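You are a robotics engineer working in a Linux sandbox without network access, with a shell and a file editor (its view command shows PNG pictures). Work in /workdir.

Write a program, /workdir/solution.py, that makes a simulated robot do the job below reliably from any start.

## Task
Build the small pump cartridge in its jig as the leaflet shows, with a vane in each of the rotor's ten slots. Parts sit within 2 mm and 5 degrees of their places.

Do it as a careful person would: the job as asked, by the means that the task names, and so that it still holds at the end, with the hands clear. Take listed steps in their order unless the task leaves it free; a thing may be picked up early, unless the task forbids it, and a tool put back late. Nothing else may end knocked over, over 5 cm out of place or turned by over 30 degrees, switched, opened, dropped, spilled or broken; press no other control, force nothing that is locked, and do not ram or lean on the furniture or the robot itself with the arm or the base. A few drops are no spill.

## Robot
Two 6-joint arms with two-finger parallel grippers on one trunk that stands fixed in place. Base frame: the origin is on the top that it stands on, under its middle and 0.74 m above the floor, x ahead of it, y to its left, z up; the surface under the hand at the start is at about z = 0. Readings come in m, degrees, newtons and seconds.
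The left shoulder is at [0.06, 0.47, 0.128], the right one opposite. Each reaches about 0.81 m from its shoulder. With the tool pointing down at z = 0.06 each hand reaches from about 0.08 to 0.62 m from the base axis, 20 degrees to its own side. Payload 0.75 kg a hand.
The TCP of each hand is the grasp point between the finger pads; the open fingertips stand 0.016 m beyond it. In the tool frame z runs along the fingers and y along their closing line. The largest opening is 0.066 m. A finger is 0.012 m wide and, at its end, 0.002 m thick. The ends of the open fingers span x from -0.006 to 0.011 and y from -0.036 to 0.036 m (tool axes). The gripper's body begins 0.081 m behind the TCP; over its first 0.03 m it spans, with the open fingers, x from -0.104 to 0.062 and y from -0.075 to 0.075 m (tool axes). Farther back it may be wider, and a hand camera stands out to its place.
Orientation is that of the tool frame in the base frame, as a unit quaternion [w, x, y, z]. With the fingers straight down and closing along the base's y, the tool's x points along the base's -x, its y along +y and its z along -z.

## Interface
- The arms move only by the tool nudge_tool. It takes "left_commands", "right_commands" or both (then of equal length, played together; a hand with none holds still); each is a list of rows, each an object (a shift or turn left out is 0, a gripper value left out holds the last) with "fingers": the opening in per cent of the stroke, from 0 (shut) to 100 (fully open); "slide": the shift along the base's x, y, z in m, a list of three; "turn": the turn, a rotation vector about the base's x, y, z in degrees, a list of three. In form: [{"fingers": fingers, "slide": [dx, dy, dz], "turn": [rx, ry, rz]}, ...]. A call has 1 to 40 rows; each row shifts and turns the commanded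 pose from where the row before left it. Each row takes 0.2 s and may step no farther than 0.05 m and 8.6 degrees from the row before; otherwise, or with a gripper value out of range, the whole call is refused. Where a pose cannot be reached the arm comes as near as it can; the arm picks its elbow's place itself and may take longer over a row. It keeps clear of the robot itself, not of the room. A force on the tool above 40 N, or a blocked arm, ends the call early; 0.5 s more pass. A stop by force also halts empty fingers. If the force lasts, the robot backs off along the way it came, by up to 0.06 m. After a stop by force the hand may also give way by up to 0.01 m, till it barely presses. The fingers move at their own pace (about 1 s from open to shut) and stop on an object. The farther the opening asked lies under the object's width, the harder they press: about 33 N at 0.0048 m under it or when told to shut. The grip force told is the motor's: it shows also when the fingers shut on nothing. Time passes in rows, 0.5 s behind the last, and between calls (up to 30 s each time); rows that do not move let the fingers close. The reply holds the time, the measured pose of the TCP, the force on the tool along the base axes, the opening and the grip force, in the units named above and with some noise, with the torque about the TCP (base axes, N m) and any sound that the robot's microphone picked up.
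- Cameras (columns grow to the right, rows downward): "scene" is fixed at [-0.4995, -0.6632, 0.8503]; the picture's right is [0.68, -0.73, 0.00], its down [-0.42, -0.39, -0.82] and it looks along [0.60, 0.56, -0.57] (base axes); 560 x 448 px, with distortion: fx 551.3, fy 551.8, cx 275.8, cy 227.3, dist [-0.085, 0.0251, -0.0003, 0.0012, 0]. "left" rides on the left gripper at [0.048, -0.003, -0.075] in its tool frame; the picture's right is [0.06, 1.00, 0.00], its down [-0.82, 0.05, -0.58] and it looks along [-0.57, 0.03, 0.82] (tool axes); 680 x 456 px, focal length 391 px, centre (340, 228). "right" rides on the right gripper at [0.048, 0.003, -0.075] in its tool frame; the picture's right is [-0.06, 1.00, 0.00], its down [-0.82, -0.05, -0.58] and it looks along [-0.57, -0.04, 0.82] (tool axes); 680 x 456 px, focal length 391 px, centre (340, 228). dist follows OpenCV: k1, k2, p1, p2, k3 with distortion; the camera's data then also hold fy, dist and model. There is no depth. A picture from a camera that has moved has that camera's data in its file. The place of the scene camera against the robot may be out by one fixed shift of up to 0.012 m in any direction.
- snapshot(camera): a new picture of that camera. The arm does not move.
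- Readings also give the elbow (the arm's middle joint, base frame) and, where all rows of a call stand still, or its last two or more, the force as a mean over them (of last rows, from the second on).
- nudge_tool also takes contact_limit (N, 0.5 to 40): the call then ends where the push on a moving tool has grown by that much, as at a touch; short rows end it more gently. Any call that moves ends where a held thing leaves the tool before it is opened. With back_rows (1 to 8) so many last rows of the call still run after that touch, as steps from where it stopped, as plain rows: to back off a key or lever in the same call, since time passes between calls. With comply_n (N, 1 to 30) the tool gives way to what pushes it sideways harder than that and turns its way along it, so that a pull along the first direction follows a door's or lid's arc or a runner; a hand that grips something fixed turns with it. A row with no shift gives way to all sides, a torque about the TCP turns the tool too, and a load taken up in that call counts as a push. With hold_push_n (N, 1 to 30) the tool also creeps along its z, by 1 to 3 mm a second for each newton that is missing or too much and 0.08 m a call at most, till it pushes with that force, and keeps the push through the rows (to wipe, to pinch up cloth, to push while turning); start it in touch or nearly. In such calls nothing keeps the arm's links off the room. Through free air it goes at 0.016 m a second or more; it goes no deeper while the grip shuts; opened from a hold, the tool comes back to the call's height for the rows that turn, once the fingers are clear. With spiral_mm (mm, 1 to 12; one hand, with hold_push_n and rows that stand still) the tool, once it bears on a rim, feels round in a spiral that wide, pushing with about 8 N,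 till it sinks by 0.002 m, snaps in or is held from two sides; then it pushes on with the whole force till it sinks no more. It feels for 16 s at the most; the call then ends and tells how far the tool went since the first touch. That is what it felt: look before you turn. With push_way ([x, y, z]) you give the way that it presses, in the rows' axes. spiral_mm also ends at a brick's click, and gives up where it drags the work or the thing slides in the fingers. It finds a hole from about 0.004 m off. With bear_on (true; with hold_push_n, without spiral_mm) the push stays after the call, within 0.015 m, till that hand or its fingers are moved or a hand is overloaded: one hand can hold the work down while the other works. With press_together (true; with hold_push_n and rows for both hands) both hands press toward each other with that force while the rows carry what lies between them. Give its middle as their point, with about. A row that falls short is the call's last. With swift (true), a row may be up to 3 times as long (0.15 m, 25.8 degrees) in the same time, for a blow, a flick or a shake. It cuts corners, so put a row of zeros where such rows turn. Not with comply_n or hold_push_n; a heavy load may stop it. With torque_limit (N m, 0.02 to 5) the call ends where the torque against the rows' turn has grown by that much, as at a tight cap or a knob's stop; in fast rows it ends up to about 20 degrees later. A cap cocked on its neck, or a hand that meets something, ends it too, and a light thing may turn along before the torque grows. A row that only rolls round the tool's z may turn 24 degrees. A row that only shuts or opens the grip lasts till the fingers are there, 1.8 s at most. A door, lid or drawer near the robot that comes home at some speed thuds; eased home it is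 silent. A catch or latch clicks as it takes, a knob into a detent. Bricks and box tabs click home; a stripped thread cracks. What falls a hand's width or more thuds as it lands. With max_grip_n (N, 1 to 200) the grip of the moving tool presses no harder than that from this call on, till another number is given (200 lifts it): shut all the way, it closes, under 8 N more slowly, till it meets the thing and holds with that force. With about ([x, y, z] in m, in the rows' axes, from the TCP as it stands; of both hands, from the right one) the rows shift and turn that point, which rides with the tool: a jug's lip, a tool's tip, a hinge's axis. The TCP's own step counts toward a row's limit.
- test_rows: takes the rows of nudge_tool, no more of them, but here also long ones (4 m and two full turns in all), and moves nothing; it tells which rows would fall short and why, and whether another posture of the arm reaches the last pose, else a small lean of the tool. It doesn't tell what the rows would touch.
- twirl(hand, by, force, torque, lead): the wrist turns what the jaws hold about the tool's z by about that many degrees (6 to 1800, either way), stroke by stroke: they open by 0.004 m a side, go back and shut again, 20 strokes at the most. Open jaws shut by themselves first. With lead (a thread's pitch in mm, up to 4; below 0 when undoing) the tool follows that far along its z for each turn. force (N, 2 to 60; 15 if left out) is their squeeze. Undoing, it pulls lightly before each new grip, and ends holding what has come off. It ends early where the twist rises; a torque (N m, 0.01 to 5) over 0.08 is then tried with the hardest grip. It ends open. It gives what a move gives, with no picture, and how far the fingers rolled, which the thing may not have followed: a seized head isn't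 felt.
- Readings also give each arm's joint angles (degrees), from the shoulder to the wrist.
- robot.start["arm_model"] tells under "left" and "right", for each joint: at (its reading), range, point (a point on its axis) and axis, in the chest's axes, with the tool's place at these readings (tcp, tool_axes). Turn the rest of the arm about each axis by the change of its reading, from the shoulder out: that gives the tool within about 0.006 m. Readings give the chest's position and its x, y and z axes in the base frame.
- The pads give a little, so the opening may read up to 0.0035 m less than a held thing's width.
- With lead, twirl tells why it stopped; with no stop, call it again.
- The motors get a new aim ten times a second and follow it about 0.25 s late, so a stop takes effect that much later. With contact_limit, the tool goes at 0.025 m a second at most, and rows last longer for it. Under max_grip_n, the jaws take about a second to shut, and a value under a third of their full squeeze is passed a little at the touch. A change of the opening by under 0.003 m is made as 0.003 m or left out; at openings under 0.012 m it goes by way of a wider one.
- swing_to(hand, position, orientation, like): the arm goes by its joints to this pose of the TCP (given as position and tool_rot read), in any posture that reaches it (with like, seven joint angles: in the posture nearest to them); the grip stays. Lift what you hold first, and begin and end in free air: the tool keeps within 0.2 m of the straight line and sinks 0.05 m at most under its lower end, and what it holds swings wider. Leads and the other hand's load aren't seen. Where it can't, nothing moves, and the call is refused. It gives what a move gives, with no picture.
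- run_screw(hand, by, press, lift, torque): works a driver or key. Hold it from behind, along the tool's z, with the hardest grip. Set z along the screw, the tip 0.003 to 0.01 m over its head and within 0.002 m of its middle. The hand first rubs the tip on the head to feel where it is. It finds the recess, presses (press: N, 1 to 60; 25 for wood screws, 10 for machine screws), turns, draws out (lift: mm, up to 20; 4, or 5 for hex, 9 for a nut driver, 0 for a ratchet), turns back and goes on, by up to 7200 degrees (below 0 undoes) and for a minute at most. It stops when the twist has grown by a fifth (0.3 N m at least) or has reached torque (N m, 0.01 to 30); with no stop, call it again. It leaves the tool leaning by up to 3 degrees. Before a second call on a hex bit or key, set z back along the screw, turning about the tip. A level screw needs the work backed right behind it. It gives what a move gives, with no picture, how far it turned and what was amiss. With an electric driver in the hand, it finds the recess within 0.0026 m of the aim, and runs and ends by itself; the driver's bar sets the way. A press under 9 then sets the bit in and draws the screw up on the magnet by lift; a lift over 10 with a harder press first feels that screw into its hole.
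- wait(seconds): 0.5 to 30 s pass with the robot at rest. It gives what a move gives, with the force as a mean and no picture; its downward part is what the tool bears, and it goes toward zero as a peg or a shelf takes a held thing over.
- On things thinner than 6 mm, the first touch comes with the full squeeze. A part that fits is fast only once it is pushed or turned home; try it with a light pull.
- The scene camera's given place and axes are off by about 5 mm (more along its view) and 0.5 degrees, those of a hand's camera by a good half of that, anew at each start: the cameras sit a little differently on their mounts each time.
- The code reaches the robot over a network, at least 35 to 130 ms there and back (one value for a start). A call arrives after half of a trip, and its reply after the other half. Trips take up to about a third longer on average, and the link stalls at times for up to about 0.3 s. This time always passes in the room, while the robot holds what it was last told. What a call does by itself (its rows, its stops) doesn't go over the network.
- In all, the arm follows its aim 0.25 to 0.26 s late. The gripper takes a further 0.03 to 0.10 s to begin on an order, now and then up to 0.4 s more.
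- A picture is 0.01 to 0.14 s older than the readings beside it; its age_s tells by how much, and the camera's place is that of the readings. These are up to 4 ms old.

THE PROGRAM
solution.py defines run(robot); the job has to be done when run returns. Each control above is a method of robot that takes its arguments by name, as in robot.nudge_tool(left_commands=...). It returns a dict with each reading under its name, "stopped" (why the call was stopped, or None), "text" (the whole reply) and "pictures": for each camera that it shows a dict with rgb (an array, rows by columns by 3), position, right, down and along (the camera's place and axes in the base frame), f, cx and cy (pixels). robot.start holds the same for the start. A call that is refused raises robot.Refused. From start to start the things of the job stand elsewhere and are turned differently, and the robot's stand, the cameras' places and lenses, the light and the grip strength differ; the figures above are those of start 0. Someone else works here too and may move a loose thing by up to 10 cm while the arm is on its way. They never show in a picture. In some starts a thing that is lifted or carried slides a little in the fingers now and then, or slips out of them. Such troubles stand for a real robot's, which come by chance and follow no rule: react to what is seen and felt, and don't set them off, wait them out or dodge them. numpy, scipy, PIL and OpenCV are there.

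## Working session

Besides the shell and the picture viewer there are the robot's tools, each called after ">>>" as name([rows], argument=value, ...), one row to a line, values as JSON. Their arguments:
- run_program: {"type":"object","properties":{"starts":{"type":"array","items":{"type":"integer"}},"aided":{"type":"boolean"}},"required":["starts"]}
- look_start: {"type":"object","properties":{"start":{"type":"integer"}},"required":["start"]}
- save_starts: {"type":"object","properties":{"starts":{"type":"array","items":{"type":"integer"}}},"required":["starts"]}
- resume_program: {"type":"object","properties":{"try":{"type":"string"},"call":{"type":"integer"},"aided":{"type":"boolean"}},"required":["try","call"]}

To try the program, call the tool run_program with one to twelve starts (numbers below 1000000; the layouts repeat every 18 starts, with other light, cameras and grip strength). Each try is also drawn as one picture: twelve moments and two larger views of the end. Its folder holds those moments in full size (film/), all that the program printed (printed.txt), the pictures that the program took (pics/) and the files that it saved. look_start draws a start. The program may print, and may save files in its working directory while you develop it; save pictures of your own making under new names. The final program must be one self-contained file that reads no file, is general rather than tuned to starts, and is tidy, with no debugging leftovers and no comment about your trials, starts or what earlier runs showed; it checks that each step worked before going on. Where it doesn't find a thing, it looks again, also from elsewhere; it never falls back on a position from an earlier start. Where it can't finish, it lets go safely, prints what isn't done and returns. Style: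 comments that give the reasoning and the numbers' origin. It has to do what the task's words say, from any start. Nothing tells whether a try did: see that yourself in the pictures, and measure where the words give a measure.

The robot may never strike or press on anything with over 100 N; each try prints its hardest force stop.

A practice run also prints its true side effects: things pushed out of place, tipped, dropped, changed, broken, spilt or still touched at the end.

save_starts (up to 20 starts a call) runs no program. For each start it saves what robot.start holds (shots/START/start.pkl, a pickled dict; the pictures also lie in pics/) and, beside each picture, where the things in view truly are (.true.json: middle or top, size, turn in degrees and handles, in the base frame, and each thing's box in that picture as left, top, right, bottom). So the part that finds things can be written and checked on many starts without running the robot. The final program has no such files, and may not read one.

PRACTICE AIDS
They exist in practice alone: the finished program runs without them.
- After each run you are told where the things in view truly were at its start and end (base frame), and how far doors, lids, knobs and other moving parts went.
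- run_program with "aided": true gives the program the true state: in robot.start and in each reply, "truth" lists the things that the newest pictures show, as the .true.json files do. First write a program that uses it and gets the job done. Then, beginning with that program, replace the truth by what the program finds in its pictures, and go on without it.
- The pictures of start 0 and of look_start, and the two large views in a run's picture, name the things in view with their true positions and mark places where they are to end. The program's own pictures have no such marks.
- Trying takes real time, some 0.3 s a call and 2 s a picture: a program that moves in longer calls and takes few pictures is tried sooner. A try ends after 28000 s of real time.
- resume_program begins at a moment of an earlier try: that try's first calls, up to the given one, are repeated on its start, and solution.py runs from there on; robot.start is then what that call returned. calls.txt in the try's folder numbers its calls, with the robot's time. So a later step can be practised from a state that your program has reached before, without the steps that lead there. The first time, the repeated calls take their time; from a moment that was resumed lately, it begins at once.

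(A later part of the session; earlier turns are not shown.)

```bash
cd /workdir && cat src/g_vanes.py src/i_run.py
```

```text
# ---------------------------------------------------------------- the vanes
# Every vane goes in at the same side of the ring, where the cam leaves the most room and the
# slot lies in the arm's own plane, so that the shoulder's and elbow's errors run along the slot.
# The vane then serves as a handle to turn the next slot there.

VANE_GRIP = 8.0                    # how far the pads reach down a vane
VANE_OPENING = 16.0
SLOT_HOME = 25.6                   # radius of a vane's middle at the slot's foot
SLOTS = np.arange(10) * SLOT_PITCH
ALL_POCKETS = range(len(POCKETS))
# Its camera sees a held vane along the pads, and so cannot tell whether it has turned between them.
# Where it does not go in, its end is taken to lie off by these amounts in turn; a slot has 4 mm to spare.
GUESSES = (0, 0, -2.5, 2.5, 0, -5.5, 5.5, -2.5, 2.5, -8.5, 8.5)
LEANS = (-22, -15, -28, -34, -41, -47, -8, 0)   # leaning back, the camera sees under the fingers and the arm reaches farther
# way: in which the rotor is turned; costs: of bringing a vane there, for each pocket
Station = namedtuple("Station", "arm bearing way costs")
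# number, side: the pocket, and from where it is approached; slot: its bearing on the rotor;
# facing: the vane's bearing against the slot's; turn: of the rotor afterwards
Move = namedtuple("Move", "cost number side lean slot facing turn")


def vane_grasp(lean):
    return grasp_at(UP * BODY, VANE_GRIP, 0, lean)


def aim_radius(angle):
    """Where a vane's middle goes in at a bearing in the jig: halfway from the slot's foot to the cam's chamfer."""
    return (SLOT_FOOT + cam_radius(angle) + 0.4) / 2


def in_slot(frame, slot, radius, height, facing):
    """A vane's pose at a slot's bearing. Facing 180, its x points inward and the camera stays outside."""
    return frame @ level(polar(radius, slot, height), slot + facing)


def as_gripped(arm, grasp, seen):
    """A vane's pose in the tool frame. The pads set its plane; only its place and turn in that
    plane are as they were seen."""
    offset = twist_to(np.eye(4), grasp @ inv(arm.pose) @ seen)
    return inv(grasp) @ nudged(np.eye(4), offset * [1, 0, 1, 0, 1, 0])


def feed(arm, shape, held, mouth, see, deepest=BODY, short=2.5):
    """Lowers a held vane into an opening until the fingertips are 5 mm above it; let go, it slides
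    the rest. mouth() is the pose in which it meets the opening, and see(view, others) renews that.
    The push is too light to turn it between the pads, so it has gone in if the hand gets down,
    or stays no more than short above. Returns its pose in the tool frame and how deep it is."""
    for guess in GUESSES:
        hover = raised(mouth(), 10) @ inv(held)
        if norm(twist_to(arm.pose, hover)) > 20:
            arm.travel(raised(hover, 12))
        arm.come_down(hover, 2.0, tries=2)
        view = arm.look()
        vane = view.fit(shape, view.tool @ held, [0.03, 0.4, 0.03, 0.7, 0.05, 0.5])
        print('held', guess, twist_to(np.eye(4), inv(view.tool @ held) @ vane.pose))  #D
        seen = inv(view.tool) @ vane.pose if vane.score > FAIR else held
        if see(view, [(shape, view.tool @ seen)]):
            seen = seen @ pose([guess, 0, 0])
            goal = mouth() @ inv(seen)
            depth = min(deepest, apply(goal, gripper_hull(0))[:, 2].min() - mouth()[2, 3] - 5)
            touch_down(arm, goal)
            if sink(arm, goal[2, 3] - depth, PUSH, goal[2, 3] - PUSH) < short:
                return seen, depth
        arm.lift(14 + (mouth() - arm.pose @ held)[2, 3])
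    raise Trouble("it does not go in")


def slot_is_filled(view, rotor, slot):
    """An empty slot has under 0.7 of the brightness of the rotor's top beside it, a vane's end
    over 1.0. None if the view does not show the slot."""
    inside = apply(rotor, [polar(radius, slot, BODY) for radius in np.arange(25, 29.1, 0.5)])
    beside = apply(rotor, [polar(radius, slot + off, BODY) for radius in (24, 26, 28) for off in (-14, 14)])
    if not view.unhidden(np.vstack([inside, beside]), [(PLATE, rotor @ pose(-UP * PLATE_TOP))]).all():
        return None
    inside, beside = (np.median(view.colours(view.project(points)[None]).mean(2)) for points in (inside, beside))
    print('   slot', slot, round(inside), round(beside))  #D
    return inside > 0.8 * beside


class VaneFitter(Builder):
    """Also brings the vanes from their block into the rotor's slots."""

    def __init__(self, robot):
        super().__init__(robot)
        self.stock = set(ALL_POCKETS)   # the pockets that hold a vane
        self.empty = list(SLOTS)        # bearings of the empty slots, on the rotor

    @property
    def rotor(self):
        return self.places["jig"] @ self.built["rotor"][1]

    @property
    def turned(self):
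        return yaw_of(self.built["rotor"][1])

    def in_pocket(self, number, side=0):
        return self.places["block"] @ level(POCKETS[number], side)

    def over_pocket(self, number, side, lean):
        """The tool's pose for the last look at a vane; from a little behind, its faces show."""
        return raised(backed(self.in_pocket(number, side) @ pose([-10, 0, 0]) @ vane_grasp(lean), HOVER - 15), 15)

    # ------------------------------------------------------------ taking stock

    def see_rotor(self, view, others=()):
        """Renews the jig's place, the rotor's turn on the shaft and its place within its bore's play."""
        if not self.see_jig(view, others):
            return False
        jig = self.places["jig"]
        expected, others = jig @ level(UP * PLATE_TOP, self.turned), [(self.stack(["rotor"]), jig), *others]
        sighting = best_of(ROTOR, [view.fit(ROTOR, expected, [0.5, 0.5, 0.5, 0.4, 0.4, 3], others),
                                   view.find(ROTOR, expected, 2, [0.5, 0.5, 0.5, 0.4, 0.4, 10], others=others)])
        if sighting.score > FAIR:
            self.built["rotor"] = ROTOR, inv(jig) @ sighting.pose
        return sighting.score > FAIR

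    def see_block(self, view, others=()):
        """Renews the block's place, if the view shows it about where it was."""
        others = [(VANE, self.in_pocket(number)) for number in self.stock] + list(others)
        sighting = view.find(BLOCK, upright(self.places["block"]), 15, LEVEL, 4, others)
        if sighting.score < GOOD or sighting.seen < 60:
            return False
        self.places["block"] = sighting.pose
        return True

    def see_vane(self, view, number, side=0):
        """The vane in a pocket. It has play there, and may lean towards either face by 5 degrees."""
        return max((view.fit(VANE, self.in_pocket(number, side) @ pose(axes=rot([lean, 0, 0])),
                             [0.7, 0.7, 0.3, 0.5, 0.5, 2], [(BLOCK, self.places["block"])], (4, 3, 2, 2))
                    for lean in (0, -4, 4)), key=lambda s: s.score)

    def count_slots(self, arm):
        """Looks from above which of the ten slots are empty."""
        self.ready(arm)
        votes = {slot: [] for slot in SLOTS}
        for view in self.views_of(arm, apply(self.places["jig"], UP * STACK_TOP), (150, 160, 170, 180)):
            if self.see_rotor(view):
                for slot in SLOTS:
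                    votes[slot] += [vote for vote in [slot_is_filled(view, self.rotor, slot)] if vote is not None]
            if all(abs(2 * sum(vote) - len(vote)) >= 2 for vote in votes.values()):
                break
        if not all(votes.values()):
            raise Trouble("the rotor's slots cannot be made out")
        self.empty = [slot for slot in SLOTS if np.mean(votes[slot]) <= 0.5]

    def count_pockets(self, arm):
        """Finds the block and looks which pockets hold a vane. From over 20 degrees off the vertical,
        a full pocket scores 0.38 at the least and an empty one at the most; in doubt, the count stays."""
        self.locate(arm, BLOCK)
        unknown = set(ALL_POCKETS)
        for view in self.views_of(arm, apply(self.places["block"], UP * BLOCK_TOP), (200, 220, 200), OBLIQUE):
            if self.see_block(view):
                for number in sorted(unknown):
                    vane = self.see_vane(view, number)
                    oblique = unit((view.camera - vane.pose)[:3, 3])[2] < np.cos(np.radians(20))
                    if oblique and vane.seen >= 60 and not 0.3 < vane.score < FAIR:
                        unknown.remove(number)
                        self.stock = self.stock | {number} if vane.score > 0.3 else self.stock - {number}
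            if not unknown:
                break
        print('STOCK', sorted(self.stock), 'unknown', unknown)  #D

    # ------------------------------------------------------------ planning

    def pocket_cost(self, arm, number, lean):
        """How awkward it is to take a vane, and the side from which it is best done."""
        def cost(side):
            goal = self.in_pocket(number, side) @ vane_grasp(lean)
            return (self.cost(arm, goal, VANE_OPENING, ["block"]) + arm.strain(raised(goal, 50))
                    + self.cost(arm, self.over_pocket(number, side, lean), VANE_OPENING, ["block"]) / 2)
        return min((cost(side), side) for side in (0, 180))

    def slot_cost(self, arm, there, turn, lean, facing=180):
        """How awkward it is to put a vane in at a bearing in the jig, and to turn the rotor with it."""
        jig = self.places["jig"]
        entry = in_slot(jig, there, aim_radius(there), STACK_TOP + 20, facing) @ vane_grasp(lean)
        end = in_slot(jig, there + turn, SLOT_HOME, STACK_TOP - 10, facing) @ vane_grasp(lean)
        cost = sum(self.cost(arm, T, VANE_OPENING, ["jig"]) for T in (entry, end))
        if cost == np.inf or abs(arm.chain.solve(entry) - arm.chain.solve(end)).max() > 180:
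            return np.inf
        askew = wrap(yaw_of(jig) + there - bearing(arm.chain.shoulder - jig[:3, 3]), 180)
        return cost + 0.3 * (abs(askew) + abs(wrap(there - 90, 180)) + abs(lean - LEANS[0])) + 30 * (facing == 0)

    def choose_station(self):
        """The arm, bearing and way that suit the remaining vanes and the empty slots best."""
        options, empty = [], np.array(self.empty) + self.turned
        for arm in self.arms:
            pockets = np.array([[self.pocket_cost(arm, number, lean)[0] for lean in LEANS] for number in ALL_POCKETS])
            if pockets.min() > FAR:
                continue
            first = min(self.slot_cost(arm, there, 0, lean, facing)
                        for there, lean, facing in product(empty, LEANS, (180, 0)))
            for side, off, way in product((-90, 90), range(-30, 31, 10), (-1, 1)):
                costs = (pockets + [self.slot_cost(arm, side + off, way * SLOT_PITCH, lean) for lean in LEANS]).min(1)
                if max(first, costs.min()) < FAR:
                    total = (np.minimum(costs[list(self.stock or ALL_POCKETS)], 2 * AWKWARD).mean()
                             + max(0, first - AWKWARD / 2) + 0.3 * abs(wrap(empty - side - off)).min())
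                    options.append((total, Station(arm, side + off, way, costs)))
        if not options:
            raise Trouble("no arm reaches both the vanes and the jig")
        return min(options, key=lambda option: option[0])[1]

    def choose_move(self, station):
        """The easiest way of bringing a vane into an empty slot: best into one at the station, and
        with the turn that brings the next one there."""
        arm, best = station.arm, Move(FAR, *[None] * 6)
        pockets = {lean: min((*self.pocket_cost(arm, number, lean), number) for number in self.stock) for lean in LEANS}
        to_station = {slot: wrap(station.bearing - self.turned - slot) for slot in self.empty}
        for slot in sorted(self.empty, key=lambda slot: abs(to_station[slot])):
            wanted = min((turn for other, turn in to_station.items() if other != slot),
                         key=lambda turn: abs(turn - station.way * SLOT_PITCH / 2), default=0)
            wanted = np.clip(wanted, -1.5 * SLOT_PITCH, 1.5 * SLOT_PITCH)
            for lean, facing, turn in product(LEANS, (180, 0), (wanted, 0)):
                cost, side, number = pockets[lean]
                cost += 0.6 * abs(to_station[slot]) + 2 * abs(wanted - turn)
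                if cost < best.cost:
                    cost += self.slot_cost(arm, slot + self.turned, turn, lean, facing)
                if cost < best.cost:
                    best = Move(cost, number, side, lean, slot, facing, turn)
        if best.number is None:
            raise Trouble("one of them is out of reach")
        return best

    # ------------------------------------------------------------ one vane

    def take_vane(self, arm, number, side, lean):
        """Grips the vane in a pocket and returns its pose in the tool frame."""
        grasp = vane_grasp(lean)
        view = arm.look_from(self.over_pocket(number, side, lean), VANE_OPENING)
        if not self.see_block(view):
            raise Trouble("the block is no longer where it was")
        self.stock.remove(number)
        vane, pocket = self.see_vane(view, number, side), self.in_pocket(number, side)
        if vane.score < FAIR:
            raise Trouble("its pocket is empty")
        standing = nudged(pocket, twist_to(pocket, vane.pose) * [1, 1, 1, 0, 0, 1])   # as the pads will set it up
        reach_for(arm, standing @ grasp, UP * (VANE_GRIP + 5), 0.8)
        arm.take_hold(VANE_THICKNESS)
        return as_gripped(arm, grasp, standing)

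    def pocket(self, arm, shape, held, number, side):
        """Stands a held vane in a pocket."""
        feed(arm, shape, held, lambda: raised(self.in_pocket(number, side), BLOCK_TOP - POCKETS[number][2]),
             self.see_block, deepest=10, short=5.5)
        arm.let_go(30)
        self.stock.add(number)

    def relay(self, station):
        """Moves vanes into handier pockets, with either arm, where that is easier than bringing
        them straight to the station. Returns whether it moved any."""
        def easiest(arm, number):
            return min((taking + placing + station.costs[pocket], lean, side, pocket, pocket_side)
                       for lean in LEANS for taking, side in [self.pocket_cost(arm, number, lean)]
                       for pocket in set(ALL_POCKETS) - self.stock
                       for placing, pocket_side in [self.pocket_cost(arm, pocket, lean)])
        before = set(self.stock)
        for number in sorted(self.stock, key=lambda number: -station.costs[number])[:len(POCKETS) - len(self.stock)]:
            arm = min(self.arms, key=lambda arm: easiest(arm, number))
            if easiest(arm, number)[0] >= min(FAR, station.costs[number]):
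                continue
            if arm is not self.active:
                self.ready(arm)
                self.locate(arm, BLOCK)
            _, lean, side, pocket, pocket_side = easiest(arm, number)
            print('RELAY', arm.side, number, _, lean, side, pocket, pocket_side)  #D
            held = self.take_vane(arm, number, side, lean)
            arm.lift(45)
            self.pocket(arm, VANE, held, pocket, pocket_side)
        return self.stock != before

    def turn_rotor(self, arm, move, held, depth):
        """Leads the vane round, and inward to its slot's foot so that it stays off the cam."""
        def tool_at(turn, radius):
            return in_slot(self.rotor, move.slot + turn, radius, BODY - depth, move.facing) @ inv(held)
        poses = list(map(tool_at, np.linspace(0, move.turn, 13),
                         np.linspace(aim_radius(move.slot + self.turned), SLOT_HOME, 13)))
        twists = [twist_to(a, b) for a, b in zip(poses, poses[1:])]
        arm.play([arm.slack(twists[0])] + twists)
        print('turned', twist_to(np.eye(4), inv(poses[-1] @ held) @ arm.pose @ held), arm.force)  #D
        if sink(arm, poses[-1][2, 3] + 3, PUSH) > 5:   # far out, the joints' play may lift the hand on the way
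            raise Trouble("it has come out of its slot")
        # Friction keeps the arm about 2 mm short of its command.
        arm.creep(twist_to(arm.pose, tool_at(move.turn, SLOT_HOME - 2)) * [1, 1, 0, 0, 0, 1], step=1.5)
        print('turned', twist_to(np.eye(4), inv(poses[-1] @ held) @ arm.pose @ held), arm.force)  #D
        self.built["rotor"] = ROTOR, self.built["rotor"][1] @ level((0, 0, 0), move.turn)

    def fit_vane(self, arm, move):
        """Brings a vane from its pocket into a slot, turns the rotor on with it, and looks whether it is in."""
        def mouth():
            return in_slot(self.rotor, move.slot, aim_radius(move.slot + self.turned), BODY, move.facing)
        print('VANE', move, round(move.slot + self.turned))  #D
        held = self.take_vane(arm, move.number, move.side, move.lean)
        try:
            arm.lift(45)
            held, depth = feed(arm, VANE, held, mouth, self.see_rotor)
            self.turn_rotor(arm, move, held, depth)
        except Trouble:
            if arm.holding:
                self.pocket(arm, VANE, held, move.number, move.side)
            raise
        arm.let_go(30)
        view = arm.look()
        if self.see_rotor(view) and slot_is_filled(view, self.rotor, move.slot):
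            self.empty.remove(move.slot)
            return
        before = len(self.empty)
        self.count_slots(arm)
        if len(self.empty) >= before:
            raise Trouble("it has not ended up in its slot")


# ---------------------------------------------------------------- the job

def run(robot):
    """The leaflet's steps in their order; its first, the plate, is in the jig already."""
    cell = Assembler(robot)
    steps = [("finding the parts", lambda: cell.survey([JIG, ROTOR, RING, COVER, BLOCK])),
             ("the rotor", lambda: cell.build_in("rotor")),
             ("the cam ring", lambda: cell.build_in("ring")),
             ("the vanes", cell.fit_vanes),
             ("the cover", lambda: cell.build_in("cover")),
             ("setting the plate square", cell.square_up)]
    try:
        while steps:
            steps[0][1]()
            del steps[0]
        print("The pump cartridge is built.")
    except Trouble as trouble:
        print(f"Not done: {', '.join(name for name, _ in steps)}, as {trouble}.")
    for arm in cell.arms:
        with tolerating(f"Not done: drawing the {arm.side} hand back"):
            cell.park(arm)
```

```bash
cd /workdir && cat src/h_strays.py dev/harness.py dev/x7.py dev/x9.py
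```

```text
# ---------------------------------------------------------------- a vane that has fallen
# It lies flat and can only be taken by its edges. Taken near one end with the hand leaning far
# back, it hangs upright once the hand has tipped forward by a right angle; it is then stood in a
# pocket. Where there is no room for leaning, it is first taken from above and laid somewhere clear.

EDGE_OPENING = 20.0
ON_END = pose([BODY / 2, 0, VANE_THICKNESS / 2], rot([0, -90, 0]))   # EDGEWISE's frame in that of LYING
ROOMY = 40.0                               # up to this cost, the gripper passes everything by 5 mm or more
ON_ITS_BED = [10, 10, 0.1, 0.3, 0.1, 10]   # so small a thing tells its distance badly, so its height is taken as known


def edge_grasp(lean, along):
    """Has the pads' lowest corner that far along a lying vane, on what it lies on."""
    axes = pointing_down(0, lean)
    return pose([along, 0, 0] - axes @ (FINGERTIP + [5, 0, 0]), axes)


FLAT_GRASP = edge_grasp(-45, -10)


def both_ends(lying):
    return lying, lying @ level((0, 0, 0), 180)


def is_solid(points, bodies):
    return np.any([shape.solid(apply(inv(T), points)) for shape, T in bodies], axis=0)


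def is_vane(view, sighting, score):
    """The block's corners and pockets also fit a lying vane's outline, but they are deep blue."""
    if sighting.score < score or sighting.seen < 50:
        return False
    face = apply(sighting.pose, [[x, 0, VANE_THICKNESS] for x in range(-14, 15, 2)])
    colour = np.median(view.colours(view.project(face)[None])[0], axis=0)
    return colour.min() > 0.62 * colour.max()   # steel has over 0.8, the block under 0.5


class Assembler(VaneFitter):
    """Also picks up fallen vanes, and sees to it that every slot ends up filled."""

    def bodies(self):
        jig = self.places["jig"]
        return [(self.stack(), jig), (FOOT, jig), (BLOCK, self.places["block"]),
                *((VANE, self.in_pocket(number)) for number in self.stock)]

    def strays_in(self, view, point):
        """What looks like a lying vane, on the stack, the jig's foot, the block or the bench; the likeliest first."""
        jig, block, others = upright(self.places["jig"]), upright(self.places["block"]), self.bodies()
        bench = level((*point[:2], jig[2, 3]), 0)
        beds = (raised(jig, STACK_TOP), 46), (raised(jig, JIG_TOP), 80), (raised(block, BLOCK_TOP), 80), (bench, 170)
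        sightings = [view.fit(LYING, guess, ON_ITS_BED, others) for bed, radius in beds
                     for _, guess in view.search(LYING, bed, radius, np.arange(0, 180, 6), 4, 1.0)
                     if (bed is bench or is_solid(apply(guess, -2 * UP), others)) and has_room(LYING, guess, others)]
        return sorted((s for s in sightings if is_vane(view, s, FAIR)), key=lambda s: -s.score)

    def find_stray(self, points):
        """The pose of a vane that lies near one of the points, or None. So small an outline also fits
        on other things, so it has to show again in a close view from elsewhere."""
        for point in points:
            arm = min(self.arms, key=lambda arm: norm((point - arm.chain.shoulder)[:2]) - 150 * (arm is self.active))
            self.ready(arm)
            for view in self.views_of(arm, point, (220, 250)):
                for sighting in self.strays_in(view, point)[:2]:
                    print('STRAY?', P(sighting.pose), sighting.score)  #D
                    close = self.look_at(arm, sighting.pose[:3, 3], 160, [view])
                    if close is not None:
                        sighting = close.find(LYING, upright(sighting.pose), 8, ON_ITS_BED, 8, self.bodies())
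                        if is_vane(close, sighting, GOOD):
                            return upright(sighting.pose)
        return None

    def pick_up(self, arm, lying, grasp):
        """Takes a lying vane with the fingertips resting lightly beside it. Returns its pose in the tool frame."""
        def seen(view, near, radius):
            sighting = view.find(LYING, near, radius, ON_ITS_BED, 8, self.bodies(), count=3)
            if sighting.score < FAIR:
                raise Trouble("it is no longer where it was")
            return upright(sighting.pose)
        self.ready(arm)
        lying = seen(arm.look_from(backed(lying @ pose([-10, 0, 0]) @ grasp, HOVER), EDGE_OPENING), lying, 30)
        for tries_left in (2, 1, 0):
            arm.come_down(raised(lying @ grasp, 12), 1.5)
            touch_down(arm, lying @ grasp)
            # A leaning hand presses with up to 3 N for each mm; that is eased, or the fingers could not shut.
            arm.play([np.r_[UP * max(0, arm.force[2] - 14) / 3, 0, 0, 0]])
            # The fingertips now rest on its bed, which tells its true height.
            lying = seen(arm.look(), raised(lying, (arm.pose - lying @ grasp)[2, 3]), 10)
            print('touched', twist_to(lying @ grasp, arm.pose), arm.force)  #D
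            if norm((arm.pose - lying @ grasp)[:2, 3]) < 3 or not tries_left:
                break
            arm.lift(16)
        arm.take_hold(VANE_WIDTH)
        held = as_gripped(arm, grasp, lying)
        arm.lift(45)
        return held

    def move_clear(self, lying, stander):
        """Lays a vane where the arm that is to stand it up has room to lean, and returns that place."""
        def awkwardness(arm, end, grasp):
            tips = apply(end @ grasp, list(product((-3, 3, 10), (-14, -10, 10, 14), (8, 13))))
            return self.cost(arm, end @ grasp, EDGE_OPENING, ["jig", "block"]) + 20 * is_solid(tips, self.bodies()).sum()
        grasps = [edge_grasp(lean, along) for lean, along in product((0, -20), (-5, -14, 4))]
        arm, lying, grasp = min(product(self.arms, both_ends(lying), grasps), key=lambda way: awkwardness(*way))
        spots = [(cost + self.cost(arm, end @ grasp, EDGE_OPENING) + 0.02 * norm((end - lying)[:3, 3]), end)
                 for spot in starmap(level, product(CLEARINGS, range(0, 360, 45)))
                 for cost in [self.cost(stander, spot @ FLAT_GRASP)] if cost < ROOMY / 2 for end in both_ends(spot)]
        cost, spot = min(spots, key=lambda pair: pair[0], default=(np.inf, None))
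        if cost > ROOMY:
            raise Trouble("there is no clear place for it within reach")
        print('CLEAR', arm.side, P(spot), cost, awkwardness(arm, lying, grasp))  #D
        self.pick_up(arm, lying, grasp)
        self.set_down(arm, raised(spot, arm.jig[2, 3]) @ grasp, PUSH)
        arm.let_go(40)
        return spot[:3, 3]

    def tipped_cost(self, arm, number, side):
        """How awkward it is to stand a vane that is held by its edges in a pocket."""
        goal = self.in_pocket(number, side) @ inv(ON_END) @ FLAT_GRASP
        return self.cost(arm, goal, EDGE_OPENING, ["block"]) + arm.strain(raised(goal, 50))

    def rescue(self, lying):
        """Brings a lying vane back into the block. While no free pocket is within reach, it is only laid clear."""
        arm, number, side = min(product(self.arms, set(ALL_POCKETS) - self.stock, (-90, 90)),
                                key=lambda way: self.tipped_cost(*way))
        if self.tipped_cost(arm, number, side) > ROOMY:
            self.move_clear(lying, self.active)
            return
        for _ in range(3):
            end = min(both_ends(lying), key=lambda end: self.cost(arm, end @ FLAT_GRASP, EDGE_OPENING))
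            print('RESCUE', arm.side, P(end), self.cost(arm, end @ FLAT_GRASP, EDGE_OPENING), number, side, self.tipped_cost(arm, number, side))  #D
            if self.cost(arm, end @ FLAT_GRASP, EDGE_OPENING) < ROOMY:
                self.pocket(arm, EDGEWISE, self.pick_up(arm, end, FLAT_GRASP) @ ON_END, number, side)
                return
            lying = self.find_stray([self.move_clear(lying, arm)])
            if lying is None:
                break
        raise Trouble("it does not lie as it was laid")

    def gather(self, points):
        """Counts the pockets anew. If a vane is missing, looks for it round the points and takes
        it back. Returns False if it stays missing."""
        self.count_pockets(self.active)
        if len(self.stock) >= len(self.empty):
            return True
        lying = self.find_stray(points)
        if lying is not None:
            self.rescue(lying)
        return lying is not None

    def fill_slots(self):
        """Fits the vanes that stand in the block."""
        station = self.choose_station()
        for _ in range(2):   # the arms see things a little apart, so the choice is made again with the arm's own view
            arm = station.arm
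            self.ready(arm)
            self.count_pockets(arm)
            station = self.choose_station()
            print('STATION', station.arm.side, station[1:])  #D
            if station.arm is arm:
                break
        self.ready(station.arm)
        while self.empty and self.stock:
            if station.costs[list(self.stock)].min() > AWKWARD and self.relay(station):
                return
            self.fit_vane(station.arm, self.choose_move(station))

    def fit_vanes(self):
        """Goes on until all ten slots are seen to be filled."""
        everywhere = [np.array([x, y, 0.0]) for x, y in SURVEY["right"] + SURVEY["left"]]
        mishaps, counts = [], []
        while counts.count(len(self.empty)) < 8:   # so many rounds without headway
            counts.append(len(self.empty))
            with tolerating("The vanes"):
                if mishaps:
                    self.gather(mishaps)
                self.count_slots(self.active)
                print('EMPTY', len(self.empty))  #D
                if not self.empty:
                    return
                if not self.stock and not self.gather(everywhere):
                    break
                self.fill_slots()
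                mishaps = []
                continue
            mishaps = [self.active.pose[:3, 3] * [1, 1, 0]]
            with tolerating("The vanes"):
                if self.active.holding:
                    sink(self.active, self.active.pose[2, 3] - 20, PUSH)
                self.active.let_go(40)
        raise Trouble(f"{len(self.empty)} of the slots could not be filled")

# ---- DEV HARNESS (not in the final program)
import pickle, time, traceback
np.set_printoptions(linewidth=200, suppress=True, precision=2)
import builtins
_LOG = open('log.txt', 'a', buffering=1)
def print(*a, file=None, **k): builtins.print(*a, file=file or _LOG, **k)
DEV = dict(n=0, calls=0, verbose=1)
_look = Arm.look
def _dev_look(self):
    v = _look(self); DEV['n'] += 1; v.n = DEV['n']; v.side = self.side
    pickle.dump(dict(jpg=cv2.imencode('.png', v.rgb.astype(np.uint8))[1], f=v.focal, tool=v.tool, mount=self.mount, opening=self.opening, side=self.side,
                     reading=self.reading, angles=self.angles, t=self.reply['time_s']), open('v%03d.pkl' % v.n, 'wb'))
    return v
Arm.look = _dev_look
FITS = []
def P(T): return '(%.1f %.1f %.1f y%.1f t%.1f)' % (*T[:3, 3], yaw_of(T), tilt_of(T))
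def PT(T): return '(%.1f %.1f %.1f)' % tuple(T[:3, 3])
_depth = [0]
def _wrap(name):
    orig = getattr(View, name)
    def f(self, shape, *a, **k):
        _depth[0] += 1
        try: s = orig(self, shape, *a, **k)
        finally: _depth[0] -= 1
        if not _depth[0]:
            n = getattr(self, 'n', 0); others = k.get('others', a[2] if name == 'fit' and len(a) > 2 else a[4] if name == 'find' and len(a) > 4 else ()); FITS.append((n, shape.name, s.pose, s.score, self.outline(shape, s.pose, others)[1].astype(np.float32)))
            pickle.dump(FITS, open('fits.pkl', 'wb'))
            if DEV['verbose']: print(' v%d %s %s %s sc %.2f n%d' % (n, name, shape.name, P(s.pose), s.score, s.seen))
        return s
    setattr(View, name, f)
_wrap('fit'); _wrap('find')
_note = Arm.note
MOVES = []
def _dev_note(self, reply):
    _note(self, reply); DEV['calls'] += 1
    with open('moves.txt', 'a') as f:
        print('%d t%.1f %s %s F%s w%.1f g%.0f %s' % (DEV['calls'], reply['time_s'], self.side[0], PT(self.pose), np.round(self.force), self.opening, reply[self.side + '_grip_force'], DEV.pop('sent', '')), file=f)
    extra = {k: v for k, v in reply.items() if 'sound' in k or 'heard' in k}
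    if self.stopped or extra: print(' !! t%.1f' % reply['time_s'], self.side, self.stopped, extra, PT(self.pose))
Arm.note = _dev_note
_play = Arm.play
def _dev_play(self, twists, opening=None, rest=1):
    options=''
    DEV['sent'] = 'sent %d %s %s %s' % (len(twists), np.round(np.sum(twists, 0), 1) if len(twists) else '', '' if opening is None else 'op%.1f' % opening, options or '')
    return _play(self, twists, opening, rest)
Arm.play = _dev_play
def save_state(b, name):
    d = dict(places=b.places, built={k: v[1] for k, v in b.built.items()}, stock=b.stock, empty=b.empty, active=b.active.side,
             arms=[dict(offsets=a.offsets, mount=a.mount, lead=a.lead, jig=a.jig, mount_known=a.mount_known) for a in b.arms])
    pickle.dump(d, open(name + '.pkl', 'wb')); print('STATE', name, 'time', b.active.reply['time_s'])
def load_state(b, path):
    d = pickle.load(open(path, 'rb')); S = {s.name: s for s in (ROTOR, FILLED_RING, COVER)}
    b.places, b.stock, b.empty = d["places"], d["stock"], d["empty"]; b.built = {k: (S[k], v) for k, v in d['built'].items()}
    for a, s in zip(b.arms, d['arms']):
        a.__dict__.update(s)
        if a.side == d['active']: b.active = a
def fix_start(robot, s):
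    st = pickle.load(open('/workdir/shots/%d/start.pkl' % s, 'rb'))
    for k in st: robot.start.setdefault(k, st[k])
    robot.start['pictures'] = st['pictures']
# ---- injected drops
import random
DROP = dict(rate=None, left=0, rng=random.Random(), tag='')
_play2 = Arm.play
def truth(robot, word):
    for cam in ('scene',):
        for t in robot.snapshot(camera=cam).get('truth', []):
            if word in t['name'] and (word != 'vane' or t['name'] == 'small vane' and (t['tilt'] > 8 or not 0.019 < t['centre'][2] < 0.023 and abs(t['centre'][2] - .049) > .002)):
                print('TRUTH', t['name'], np.array(t['centre']) * 1000, 'yaw', t['yaw'], 'tilt', t['tilt'])
def _drop_play(self, twists, opening=None, rest=1):
    if self.holding and opening is None and DROP['left'] > 0 and len(twists):
        t = DROP['rng'].expovariate(DROP['rate']) / 0.2
        if t < len(twists) + 5:
            n = min(int(t), len(twists)); DROP['left'] -= 1; w = self.opening
            _play2(self, list(twists[:n]), None, 0) if n else None
            print('DROP', DROP['tag'], PT(self.pose), 'jig', PT(self.jig))
            _play2(self, [], max(w + 4, 12.5), 3); p = self.reading
            if w > 11: _play2(self, [np.r_[0, 0, 6, 0, 0, 0]] * 3, None, 1)
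            truth(self.robot, DROP['tag'])
            raise Slip('it slipped out of the fingers')
    return _play2(self, twists, opening, rest)
Arm.play = _drop_play

_bi,_fv,_sv=Assembler.build_in,Assembler.fit_vanes,Assembler.survey
def _build_in(self,name):
    DEV['b']=self;_bi(self,name)
    if name=='ring': self.active.play([]);save_state(self,'ringed')
    if name=='cover': self.active.play([]);save_state(self,'covered')
def _fit_vanes(self): _fv(self);self.active.play([]);save_state(self,'vaned')
def _survey(self,shapes):
    DEV['b']=self;DEV['verbose']=0;_sv(self,shapes);DEV['verbose']=1;print({k:P(v) for k,v in self.places.items() if 'base' not in k})
Assembler.build_in,Assembler.fit_vanes,Assembler.survey=_build_in,_fit_vanes,_survey
_run=run
def run(robot):
    try: _run(robot);print('DONE time',DEV['b'].active.reply['time_s'],time.process_time())
    except Exception: print(traceback.format_exc())

def run(robot):
    b=Assembler(robot)
    try:
        DEV['verbose']=0
        b.survey([JIG,ROTOR,RING,COVER,BLOCK]);print({k:P(v) for k,v in b.places.items()})
        DEV['verbose']=1
        for name in PARTS:
            DROP.update(rate=1/12,left=1,tag=name)
            try: b.build_in(name)
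            except Trouble as e: print('The end:',e);break
        print('DONE time',b.active.reply['time_s'],time.process_time())
    except Exception:
        print(traceback.format_exc())
```

>>> run_program(starts=[132,133,134,135,136,137,138,139,140,141,142,143])

```text
start 132: the program ran to its end; ended at 887 s after 536 calls; force stops 0; side effects: none; picture: runs/042_start132/film.png
truly, at the start (base frame, m): slotted rotor middle [0.291, 0.164, 0.017], turned -179.0 degrees; small cam ring middle [0.256, 0.321, 0.017], turned -69.0 degrees; inlet cover middle [0.421, 0.179, 0.014], turned 174.0 degrees; small vane middle [0.171, -0.055, 0.021], turned -38.0 degrees; small vane middle [0.152, -0.078, 0.021], turned -38.0 degrees; small vane middle [0.134, -0.102, 0.021], turned -38.0 degrees; small vane middle [0.115, -0.125, 0.021], turned -38.0 degrees; small vane middle [0.096, -0.149, 0.021], turned -38.0 degrees; small vane middle [0.201, -0.078, 0.021], turned -38.0 degrees; small vane middle [0.182, -0.102, 0.021], turned -38.0 degrees; small vane middle [0.163, -0.125, 0.021], turned -38.0 degrees; small vane middle [0.145, -0.149, 0.021], turned -38.0 degrees; small vane middle [0.126, -0.172, 0.021], turned -38.0 degrees; outlet plate middle [0.27, 0.05, 0.041], turned -90.0 degrees; leaflet middle [0.604, -0.055, 0.133], turned -91.0 degrees; vane block middle [0.148, -0.113, 0.008], turned -128.0 degrees
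truly, at the end (base frame, m): small cam ring middle [0.27, 0.05, 0.049], turned -90.0 degrees; inlet cover middle [0.27, 0.05, 0.08], turned 89.0 degrees; vane block middle [0.149, -0.112, 0.008], turned -128.0 degrees; outlet plate middle [0.27, 0.05, 0.041], turned -90.0 degrees; box of nitrile gloves middle [0.62, -0.48, 0.033], turned -98.0 degrees; lid middle [0.62, 0.61, 0.153], turned -80.0 degrees

start 133: the program ran to its end; ended at 939 s after 561 calls; force stops 0; side effects: none; picture: runs/042_start133/film.png
truly, at the start (base frame, m): slotted rotor middle [0.146, 0.233, 0.017], turned 161.0 degrees; small cam ring middle [0.365, 0.338, 0.017], turned 65.0 degrees; inlet cover middle [0.388, 0.067, 0.014], turned 162.0 degrees; small vane middle [0.135, 0.075, 0.021], turned -25.0 degrees; small vane middle [0.122, 0.047, 0.021], turned -25.0 degrees; small vane middle [0.11, 0.02, 0.021], turned -25.0 degrees; small vane middle [0.097, -0.007, 0.021], turned -25.0 degrees; small vane middle [0.144, 0.004, 0.021], turned -25.0 degrees; small vane middle [0.132, -0.023, 0.021], turned -25.0 degrees; outlet plate middle [0.27, 0.15, 0.041], turned -90.0 degrees; vane block middle [0.14, 0.039, 0.008], turned -115.0 degrees; leaflet middle [0.56, 0.144, 0.133], turned -90.0 degrees
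truly, at the end (base frame, m): small cam ring middle [0.27, 0.15, 0.049], turned 91.0 degrees; inlet cover middle [0.27, 0.15, 0.08], turned -89.0 degrees; outlet plate middle [0.27, 0.15, 0.041], turned -89.0 degrees; leaflet middle [0.56, 0.144, 0.133], turned -90.0 degrees; box of nitrile gloves middle [0.62, -0.38, 0.033], turned -98.0 degrees; vane block middle [0.14, 0.038, 0.008], turned -115.0 degrees

start 134: the program ran to its end; ended at 956 s after 582 calls; force stops 0; side effects: none; picture: runs/042_start134/film.png
truly, at the start (base frame, m): slotted rotor middle [0.301, 0.16, 0.017], turned -8.0 degrees; small cam ring middle [0.135, 0.329, 0.017], turned -84.0 degrees; inlet cover middle [0.41, 0.244, 0.014], turned -157.0 degrees; small vane middle [0.175, -0.076, 0.021], turned -32.0 degrees; small vane middle [0.159, -0.102, 0.021], turned -32.0 degrees; small vane middle [0.144, -0.127, 0.021], turned -32.0 degrees; small vane middle [0.128, -0.153, 0.021], turned -32.0 degrees; small vane middle [0.112, -0.178, 0.021], turned -32.0 degrees; small vane middle [0.192, -0.121, 0.021], turned -32.0 degrees; small vane middle [0.176, -0.147, 0.021], turned -32.0 degrees; small vane middle [0.16, -0.173, 0.021], turned -32.0 degrees; small vane middle [0.145, -0.198, 0.021], turned -32.0 degrees; outlet plate middle [0.27, 0.05, 0.041], turned -90.0 degrees; leaflet middle [0.534, -0.099, 0.133], turned -103.0 degrees; box of nitrile gloves middle [0.62, -0.48, 0.033], turned -98.0 degrees; vane block middle [0.16, -0.137, 0.008], turned -122.0 degrees
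truly, at the end (base frame, m): small cam ring middle [0.27, 0.05, 0.049], turned 90.0 degrees; inlet cover middle [0.27, 0.05, 0.08], turned 90.0 degrees; vane block middle [0.157, -0.143, 0.008], turned -121.0 degrees; outlet plate middle [0.27, 0.05, 0.041], turned -90.0 degrees; box of nitrile gloves middle [0.62, -0.48, 0.033], turned -98.0 degrees; leaflet middle [0.534, -0.099, 0.133], turned -103.0 degrees; lid middle [0.62, 0.61, 0.153], turned -80.0 degrees

start 135: the program ran to its end; ended at 1078 s after 630 calls; force stops 0; side effects: none; picture: runs/042_start135/film.png
truly, at the start (base frame, m): slotted rotor middle [0.401, 0.179, 0.017], turned 77.0 degrees; small cam ring middle [0.341, 0.398, 0.017], turned -104.0 degrees; inlet cover middle [0.102, 0.22, 0.014], turned -139.0 degrees; small vane middle [0.217, -0.042, 0.021], turned 21.0 degrees; small vane middle [0.228, -0.07, 0.021], turned 21.0 degrees; small vane middle [0.239, -0.098, 0.021], turned 21.0 degrees; small vane middle [0.25, -0.126, 0.021], turned 21.0 degrees; small vane middle [0.261, -0.154, 0.021], turned 21.0 degrees; small vane middle [0.252, -0.028, 0.021], turned 21.0 degrees; small vane middle [0.263, -0.056, 0.021], turned 21.0 degrees; small vane middle [0.274, -0.084, 0.021], turned 21.0 degrees; small vane middle [0.285, -0.112, 0.021], turned 21.0 degrees; small vane middle [0.296, -0.14, 0.021], turned 21.0 degrees; outlet plate middle [0.27, 0.15, 0.041], turned -90.0 degrees; vane block middle [0.257, -0.091, 0.008], turned -69.0 degrees; leaflet middle [0.599, 0.046, 0.133], turned -88.0 degrees
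truly, at the end (base frame, m): small cam ring middle [0.27, 0.15, 0.049], turned -89.0 degrees; inlet cover middle [0.27, 0.15, 0.08], turned -89.0 degrees; outlet plate middle [0.27, 0.15, 0.041], turned -89.0 degrees; vane block middle [0.256, -0.091, 0.008], turned -69.0 degrees; box of nitrile gloves middle [0.62, -0.38, 0.033], turned -98.0 degrees

start 136: the program ran to its end; ended at 1099 s after 635 calls; force stops 0; side effects: none; picture: runs/042_start136/film.png
truly, at the start (base frame, m): slotted rotor middle [0.317, -0.075, 0.017], turned -81.0 degrees; small cam ring middle [0.065, 0.143, 0.017], turned -80.0 degrees; inlet cover middle [0.348, 0.115, 0.014], turned 25.0 degrees; small vane middle [0.09, -0.222, 0.021], turned -20.0 degrees; small vane middle [0.146, -0.179, 0.021], turned -20.0 degrees; small vane middle [0.106, -0.292, 0.021], turned -20.0 degrees; outlet plate middle [0.22, -0.05, 0.041], turned -90.0 degrees; leaflet middle [0.515, -0.229, 0.133], turned -85.0 degrees; box of nitrile gloves middle [0.57, -0.58, 0.033], turned -98.0 degrees; vane block middle [0.108, -0.229, 0.008], turned -110.0 degrees
truly, at the end (base frame, m): small cam ring middle [0.22, -0.05, 0.049], turned 89.0 degrees; inlet cover middle [0.22, -0.05, 0.08], turned -91.0 degrees; vane block middle [0.108, -0.229, 0.008], turned -110.0 degrees; leaflet middle [0.515, -0.229, 0.133], turned -85.0 degrees; outlet plate middle [0.22, -0.05, 0.041], turned -91.0 degrees; box of nitrile gloves middle [0.57, -0.58, 0.033], turned -98.0 degrees

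start 137: the program ran to its end; ended at 1056 s after 644 calls; force stops 0; side effects: none; picture: runs/042_start137/film.png
truly, at the start (base frame, m): slotted rotor middle [0.195, 0.345, 0.017], turned -82.0 degrees; small cam ring middle [0.302, 0.509, 0.017], turned 72.0 degrees; inlet cover middle [0.417, 0.143, 0.014], turned 173.0 degrees; vane block middle [0.235, -0.015, 0.008], turned -93.0 degrees; outlet plate middle [0.27, 0.15, 0.041], turned -90.0 degrees; leaflet middle [0.586, 0.065, 0.133], turned -89.0 degrees
truly, at the end (base frame, m): small cam ring middle [0.27, 0.15, 0.049], turned -91.0 degrees; inlet cover middle [0.27, 0.15, 0.08], turned -91.0 degrees; outlet plate middle [0.27, 0.15, 0.041], turned -91.0 degrees; box of nitrile gloves middle [0.62, -0.38, 0.033], turned -98.0 degrees; vane block middle [0.234, -0.005, 0.008], turned -92.0 degrees

start 138: the program ran to its end; ended at 900 s after 534 calls; force stops 0; side effects: none; picture: runs/042_start138/film.png
truly, at the start (base frame, m): slotted rotor middle [0.263, 0.272, 0.017], turned 156.0 degrees; small cam ring middle [0.093, 0.148, 0.017], turned 167.0 degrees; inlet cover middle [0.387, 0.082, 0.014], turned -99.0 degrees; small vane middle [0.257, -0.024, 0.021], turned -31.0 degrees; small vane middle [0.241, -0.05, 0.021], turned -31.0 degrees; small vane middle [0.226, -0.076, 0.021], turned -31.0 degrees; small vane middle [0.21, -0.101, 0.021], turned -31.0 degrees; small vane middle [0.194, -0.127, 0.021], turned -31.0 degrees; small vane middle [0.289, -0.044, 0.021], turned -31.0 degrees; small vane middle [0.274, -0.07, 0.021], turned -31.0 degrees; small vane middle [0.258, -0.095, 0.021], turned -31.0 degrees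; small vane middle [0.242, -0.121, 0.021], turned -31.0 degrees; outlet plate middle [0.27, 0.15, 0.041], turned -90.0 degrees; vane block middle [0.242, -0.086, 0.008], turned -121.0 degrees; leaflet middle [0.584, 0.142, 0.133], turned -84.0 degrees; box of nitrile gloves middle [0.62, -0.38, 0.033], turned -98.0 degrees
truly, at the end (base frame, m): small cam ring middle [0.27, 0.15, 0.049], turned -90.0 degrees; inlet cover middle [0.27, 0.15, 0.08], turned 90.0 degrees; outlet plate middle [0.27, 0.15, 0.041], turned -90.0 degrees; vane block middle [0.237, -0.093, 0.008], turned -123.0 degrees; box of nitrile gloves middle [0.62, -0.38, 0.033], turned -98.0 degrees; leaflet middle [0.584, 0.142, 0.133], turned -84.0 degrees

start 139: the program ran to its end; ended at 957 s after 552 calls; force stops 0; side effects: none; picture: runs/042_start139/film.png
truly, at the start (base frame, m): slotted rotor middle [0.091, 0.081, 0.017], turned -116.0 degrees; small cam ring middle [0.251, 0.24, 0.017], turned 156.0 degrees; inlet cover middle [0.457, 0.316, 0.014], turned -124.0 degrees; small vane middle [0.242, -0.114, 0.021], turned -1.0 degrees; small vane middle [0.28, -0.115, 0.021], turned -1.0 degrees; small vane middle [0.28, -0.145, 0.021], turned -1.0 degrees; small vane middle [0.279, -0.175, 0.021], turned -1.0 degrees; outlet plate middle [0.27, 0.05, 0.041], turned -90.0 degrees; leaflet middle [0.496, -0.128, 0.133], turned -97.0 degrees; vane block middle [0.26, -0.174, 0.008], turned -91.0 degrees; box of nitrile gloves middle [0.62, -0.48, 0.033], turned -98.0 degrees
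truly, at the end (base frame, m): small cam ring middle [0.27, 0.05, 0.049], turned 90.0 degrees; inlet cover middle [0.27, 0.05, 0.08], turned 90.0 degrees; vane block middle [0.261, -0.173, 0.008], turned -91.0 degrees; leaflet middle [0.496, -0.128, 0.133], turned -97.0 degrees; outlet plate middle [0.27, 0.05, 0.041], turned -90.0 degrees; box of nitrile gloves middle [0.62, -0.48, 0.033], turned -98.0 degrees; lid middle [0.62, 0.61, 0.153], turned -80.0 degrees

start 140: the program ran to its end; ended at 938 s after 548 calls; force stops 0; side effects: none; picture: runs/042_start140/film.png
truly, at the start (base frame, m): slotted rotor middle [0.348, 0.165, 0.017], turned -52.0 degrees; small cam ring middle [0.33, 0.306, 0.017], turned -48.0 degrees; inlet cover middle [0.05, 0.153, 0.014], turned 161.0 degrees; small vane middle [0.213, -0.111, 0.021], turned -15.0 degrees; small vane middle [0.205, -0.14, 0.021], turned -15.0 degrees; small vane middle [0.197, -0.169, 0.021], turned -15.0 degrees; small vane middle [0.25, -0.12, 0.021], turned -15.0 degrees; small vane middle [0.242, -0.149, 0.021], turned -15.0 degrees; small vane middle [0.234, -0.178, 0.021], turned -15.0 degrees; outlet plate middle [0.22, 0.1, 0.041], turned -90.0 degrees; vane block middle [0.231, -0.116, 0.008], turned -105.0 degrees; leaflet middle [0.554, 0.048, 0.133], turned -91.0 degrees; box of nitrile gloves middle [0.57, -0.43, 0.033], turned -98.0 degrees
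truly, at the end (base frame, m): small cam ring middle [0.22, 0.1, 0.049], turned -90.0 degrees; inlet cover middle [0.22, 0.1, 0.08], turned -90.0 degrees; vane block middle [0.232, -0.118, 0.008], turned -105.0 degrees; outlet plate middle [0.22, 0.1, 0.041], turned -90.0 degrees; box of nitrile gloves middle [0.57, -0.43, 0.033], turned -98.0 degrees

start 141: the program ran to its end; ended at 934 s after 544 calls; force stops 0; side effects: none; picture: runs/042_start141/film.png
truly, at the start (base frame, m): slotted rotor middle [0.128, 0.049, 0.017], turned 19.0 degrees; small cam ring middle [0.226, 0.189, 0.017], turned 147.0 degrees; inlet cover middle [0.414, 0.302, 0.014], turned -167.0 degrees; small vane middle [0.315, -0.076, 0.021], turned 19.0 degrees; small vane middle [0.325, -0.104, 0.021], turned 19.0 degrees; small vane middle [0.335, -0.133, 0.021], turned 19.0 degrees; small vane middle [0.345, -0.161, 0.021], turned 19.0 degrees; small vane middle [0.355, -0.189, 0.021], turned 19.0 degrees; small vane middle [0.351, -0.063, 0.021], turned 19.0 degrees; small vane middle [0.361, -0.092, 0.021], turned 19.0 degrees; small vane middle [0.371, -0.12, 0.021], turned 19.0 degrees; small vane middle [0.381, -0.148, 0.021], turned 19.0 degrees; small vane middle [0.391, -0.177, 0.021], turned 19.0 degrees; outlet plate middle [0.27, 0.05, 0.041], turned -90.0 degrees; vane block middle [0.353, -0.126, 0.008], turned -71.0 degrees; leaflet middle [0.548, -0.064, 0.133], turned -91.0 degrees
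truly, at the end (base frame, m): small cam ring middle [0.27, 0.05, 0.049], turned 88.0 degrees; inlet cover middle [0.27, 0.05, 0.08], turned 88.0 degrees; vane block middle [0.356, -0.126, 0.008], turned -70.0 degrees; outlet plate middle [0.27, 0.05, 0.041], turned -92.0 degrees; box of nitrile gloves middle [0.62, -0.48, 0.033], turned -98.0 degrees; lid middle [0.62, 0.61, 0.153], turned -80.0 degrees

start 142: the program ran to its end; ended at 1164 s after 650 calls; force stops 0; side effects: none; picture: runs/042_start142/film.png
truly, at the start (base frame, m): slotted rotor middle [0.309, 0.013, 0.017], turned 10.0 degrees; small cam ring middle [0.293, 0.378, 0.017], turned -160.0 degrees; inlet cover middle [0.26, 0.134, 0.014], turned -101.0 degrees; small vane middle [0.054, -0.092, 0.021], turned 6.0 degrees; small vane middle [0.057, -0.122, 0.021], turned 6.0 degrees; small vane middle [0.06, -0.152, 0.021], turned 6.0 degrees; small vane middle [0.063, -0.182, 0.021], turned 6.0 degrees; small vane middle [0.067, -0.211, 0.021], turned 6.0 degrees; small vane middle [0.092, -0.088, 0.021], turned 6.0 degrees; small vane middle [0.095, -0.118, 0.021], turned 6.0 degrees; small vane middle [0.098, -0.148, 0.021], turned 6.0 degrees; small vane middle [0.101, -0.178, 0.021], turned 6.0 degrees; small vane middle [0.104, -0.207, 0.021], turned 6.0 degrees; lid middle [0.52, 0.56, 0.153], turned -80.0 degrees; penetrating oil can middle [0.52, 0.56, 0.081], turned -80.0 degrees; box of nitrile gloves middle [0.52, -0.53, 0.033], turned -98.0 degrees
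truly, at the end (base frame, m): small cam ring middle [0.17, 0.0, 0.049], turned 91.0 degrees; inlet cover middle [0.17, 0.0, 0.08], turned -90.0 degrees; lid middle [0.52, 0.56, 0.153], turned -80.0 degrees; box of nitrile gloves middle [0.52, -0.53, 0.033], turned -98.0 degrees; penetrating oil can middle [0.52, 0.56, 0.081], turned -80.0 degrees; vane block middle [0.08, -0.153, 0.008], turned -84.0 degrees; leaflet middle [0.484, -0.061, 0.133], turned -90.0 degrees

start 143: the program ran to its end; ended at 941 s after 570 calls; force stops 0; side effects: none; picture: runs/042_start143/film.png
truly, at the start (base frame, m): slotted rotor middle [0.197, 0.288, 0.017], turned 168.0 degrees; small cam ring middle [0.127, 0.077, 0.017], turned 71.0 degrees; inlet cover middle [0.368, 0.197, 0.014], turned -119.0 degrees; small vane middle [0.174, -0.081, 0.021], turned 12.0 degrees; small vane middle [0.181, -0.11, 0.021], turned 12.0 degrees; small vane middle [0.187, -0.139, 0.021], turned 12.0 degrees; small vane middle [0.193, -0.169, 0.021], turned 12.0 degrees; small vane middle [0.199, -0.198, 0.021], turned 12.0 degrees; small vane middle [0.212, -0.073, 0.021], turned 12.0 degrees; small vane middle [0.218, -0.102, 0.021], turned 12.0 degrees; small vane middle [0.224, -0.132, 0.021], turned 12.0 degrees; small vane middle [0.23, -0.161, 0.021], turned 12.0 degrees; small vane middle [0.236, -0.19, 0.021], turned 12.0 degrees; outlet plate middle [0.27, 0.05, 0.041], turned -90.0 degrees; leaflet middle [0.551, -0.022, 0.133], turned -87.0 degrees; vane block middle [0.205, -0.136, 0.008], turned -78.0 degrees
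truly, at the end (base frame, m): small cam ring middle [0.27, 0.05, 0.049], turned 88.0 degrees; inlet cover middle [0.27, 0.05, 0.08], turned 88.0 degrees; vane block middle [0.207, -0.14, 0.008], turned -79.0 degrees; outlet plate middle [0.27, 0.05, 0.041], turned -92.0 degrees; box of nitrile gloves middle [0.62, -0.48, 0.033], turned -98.0 degrees
```

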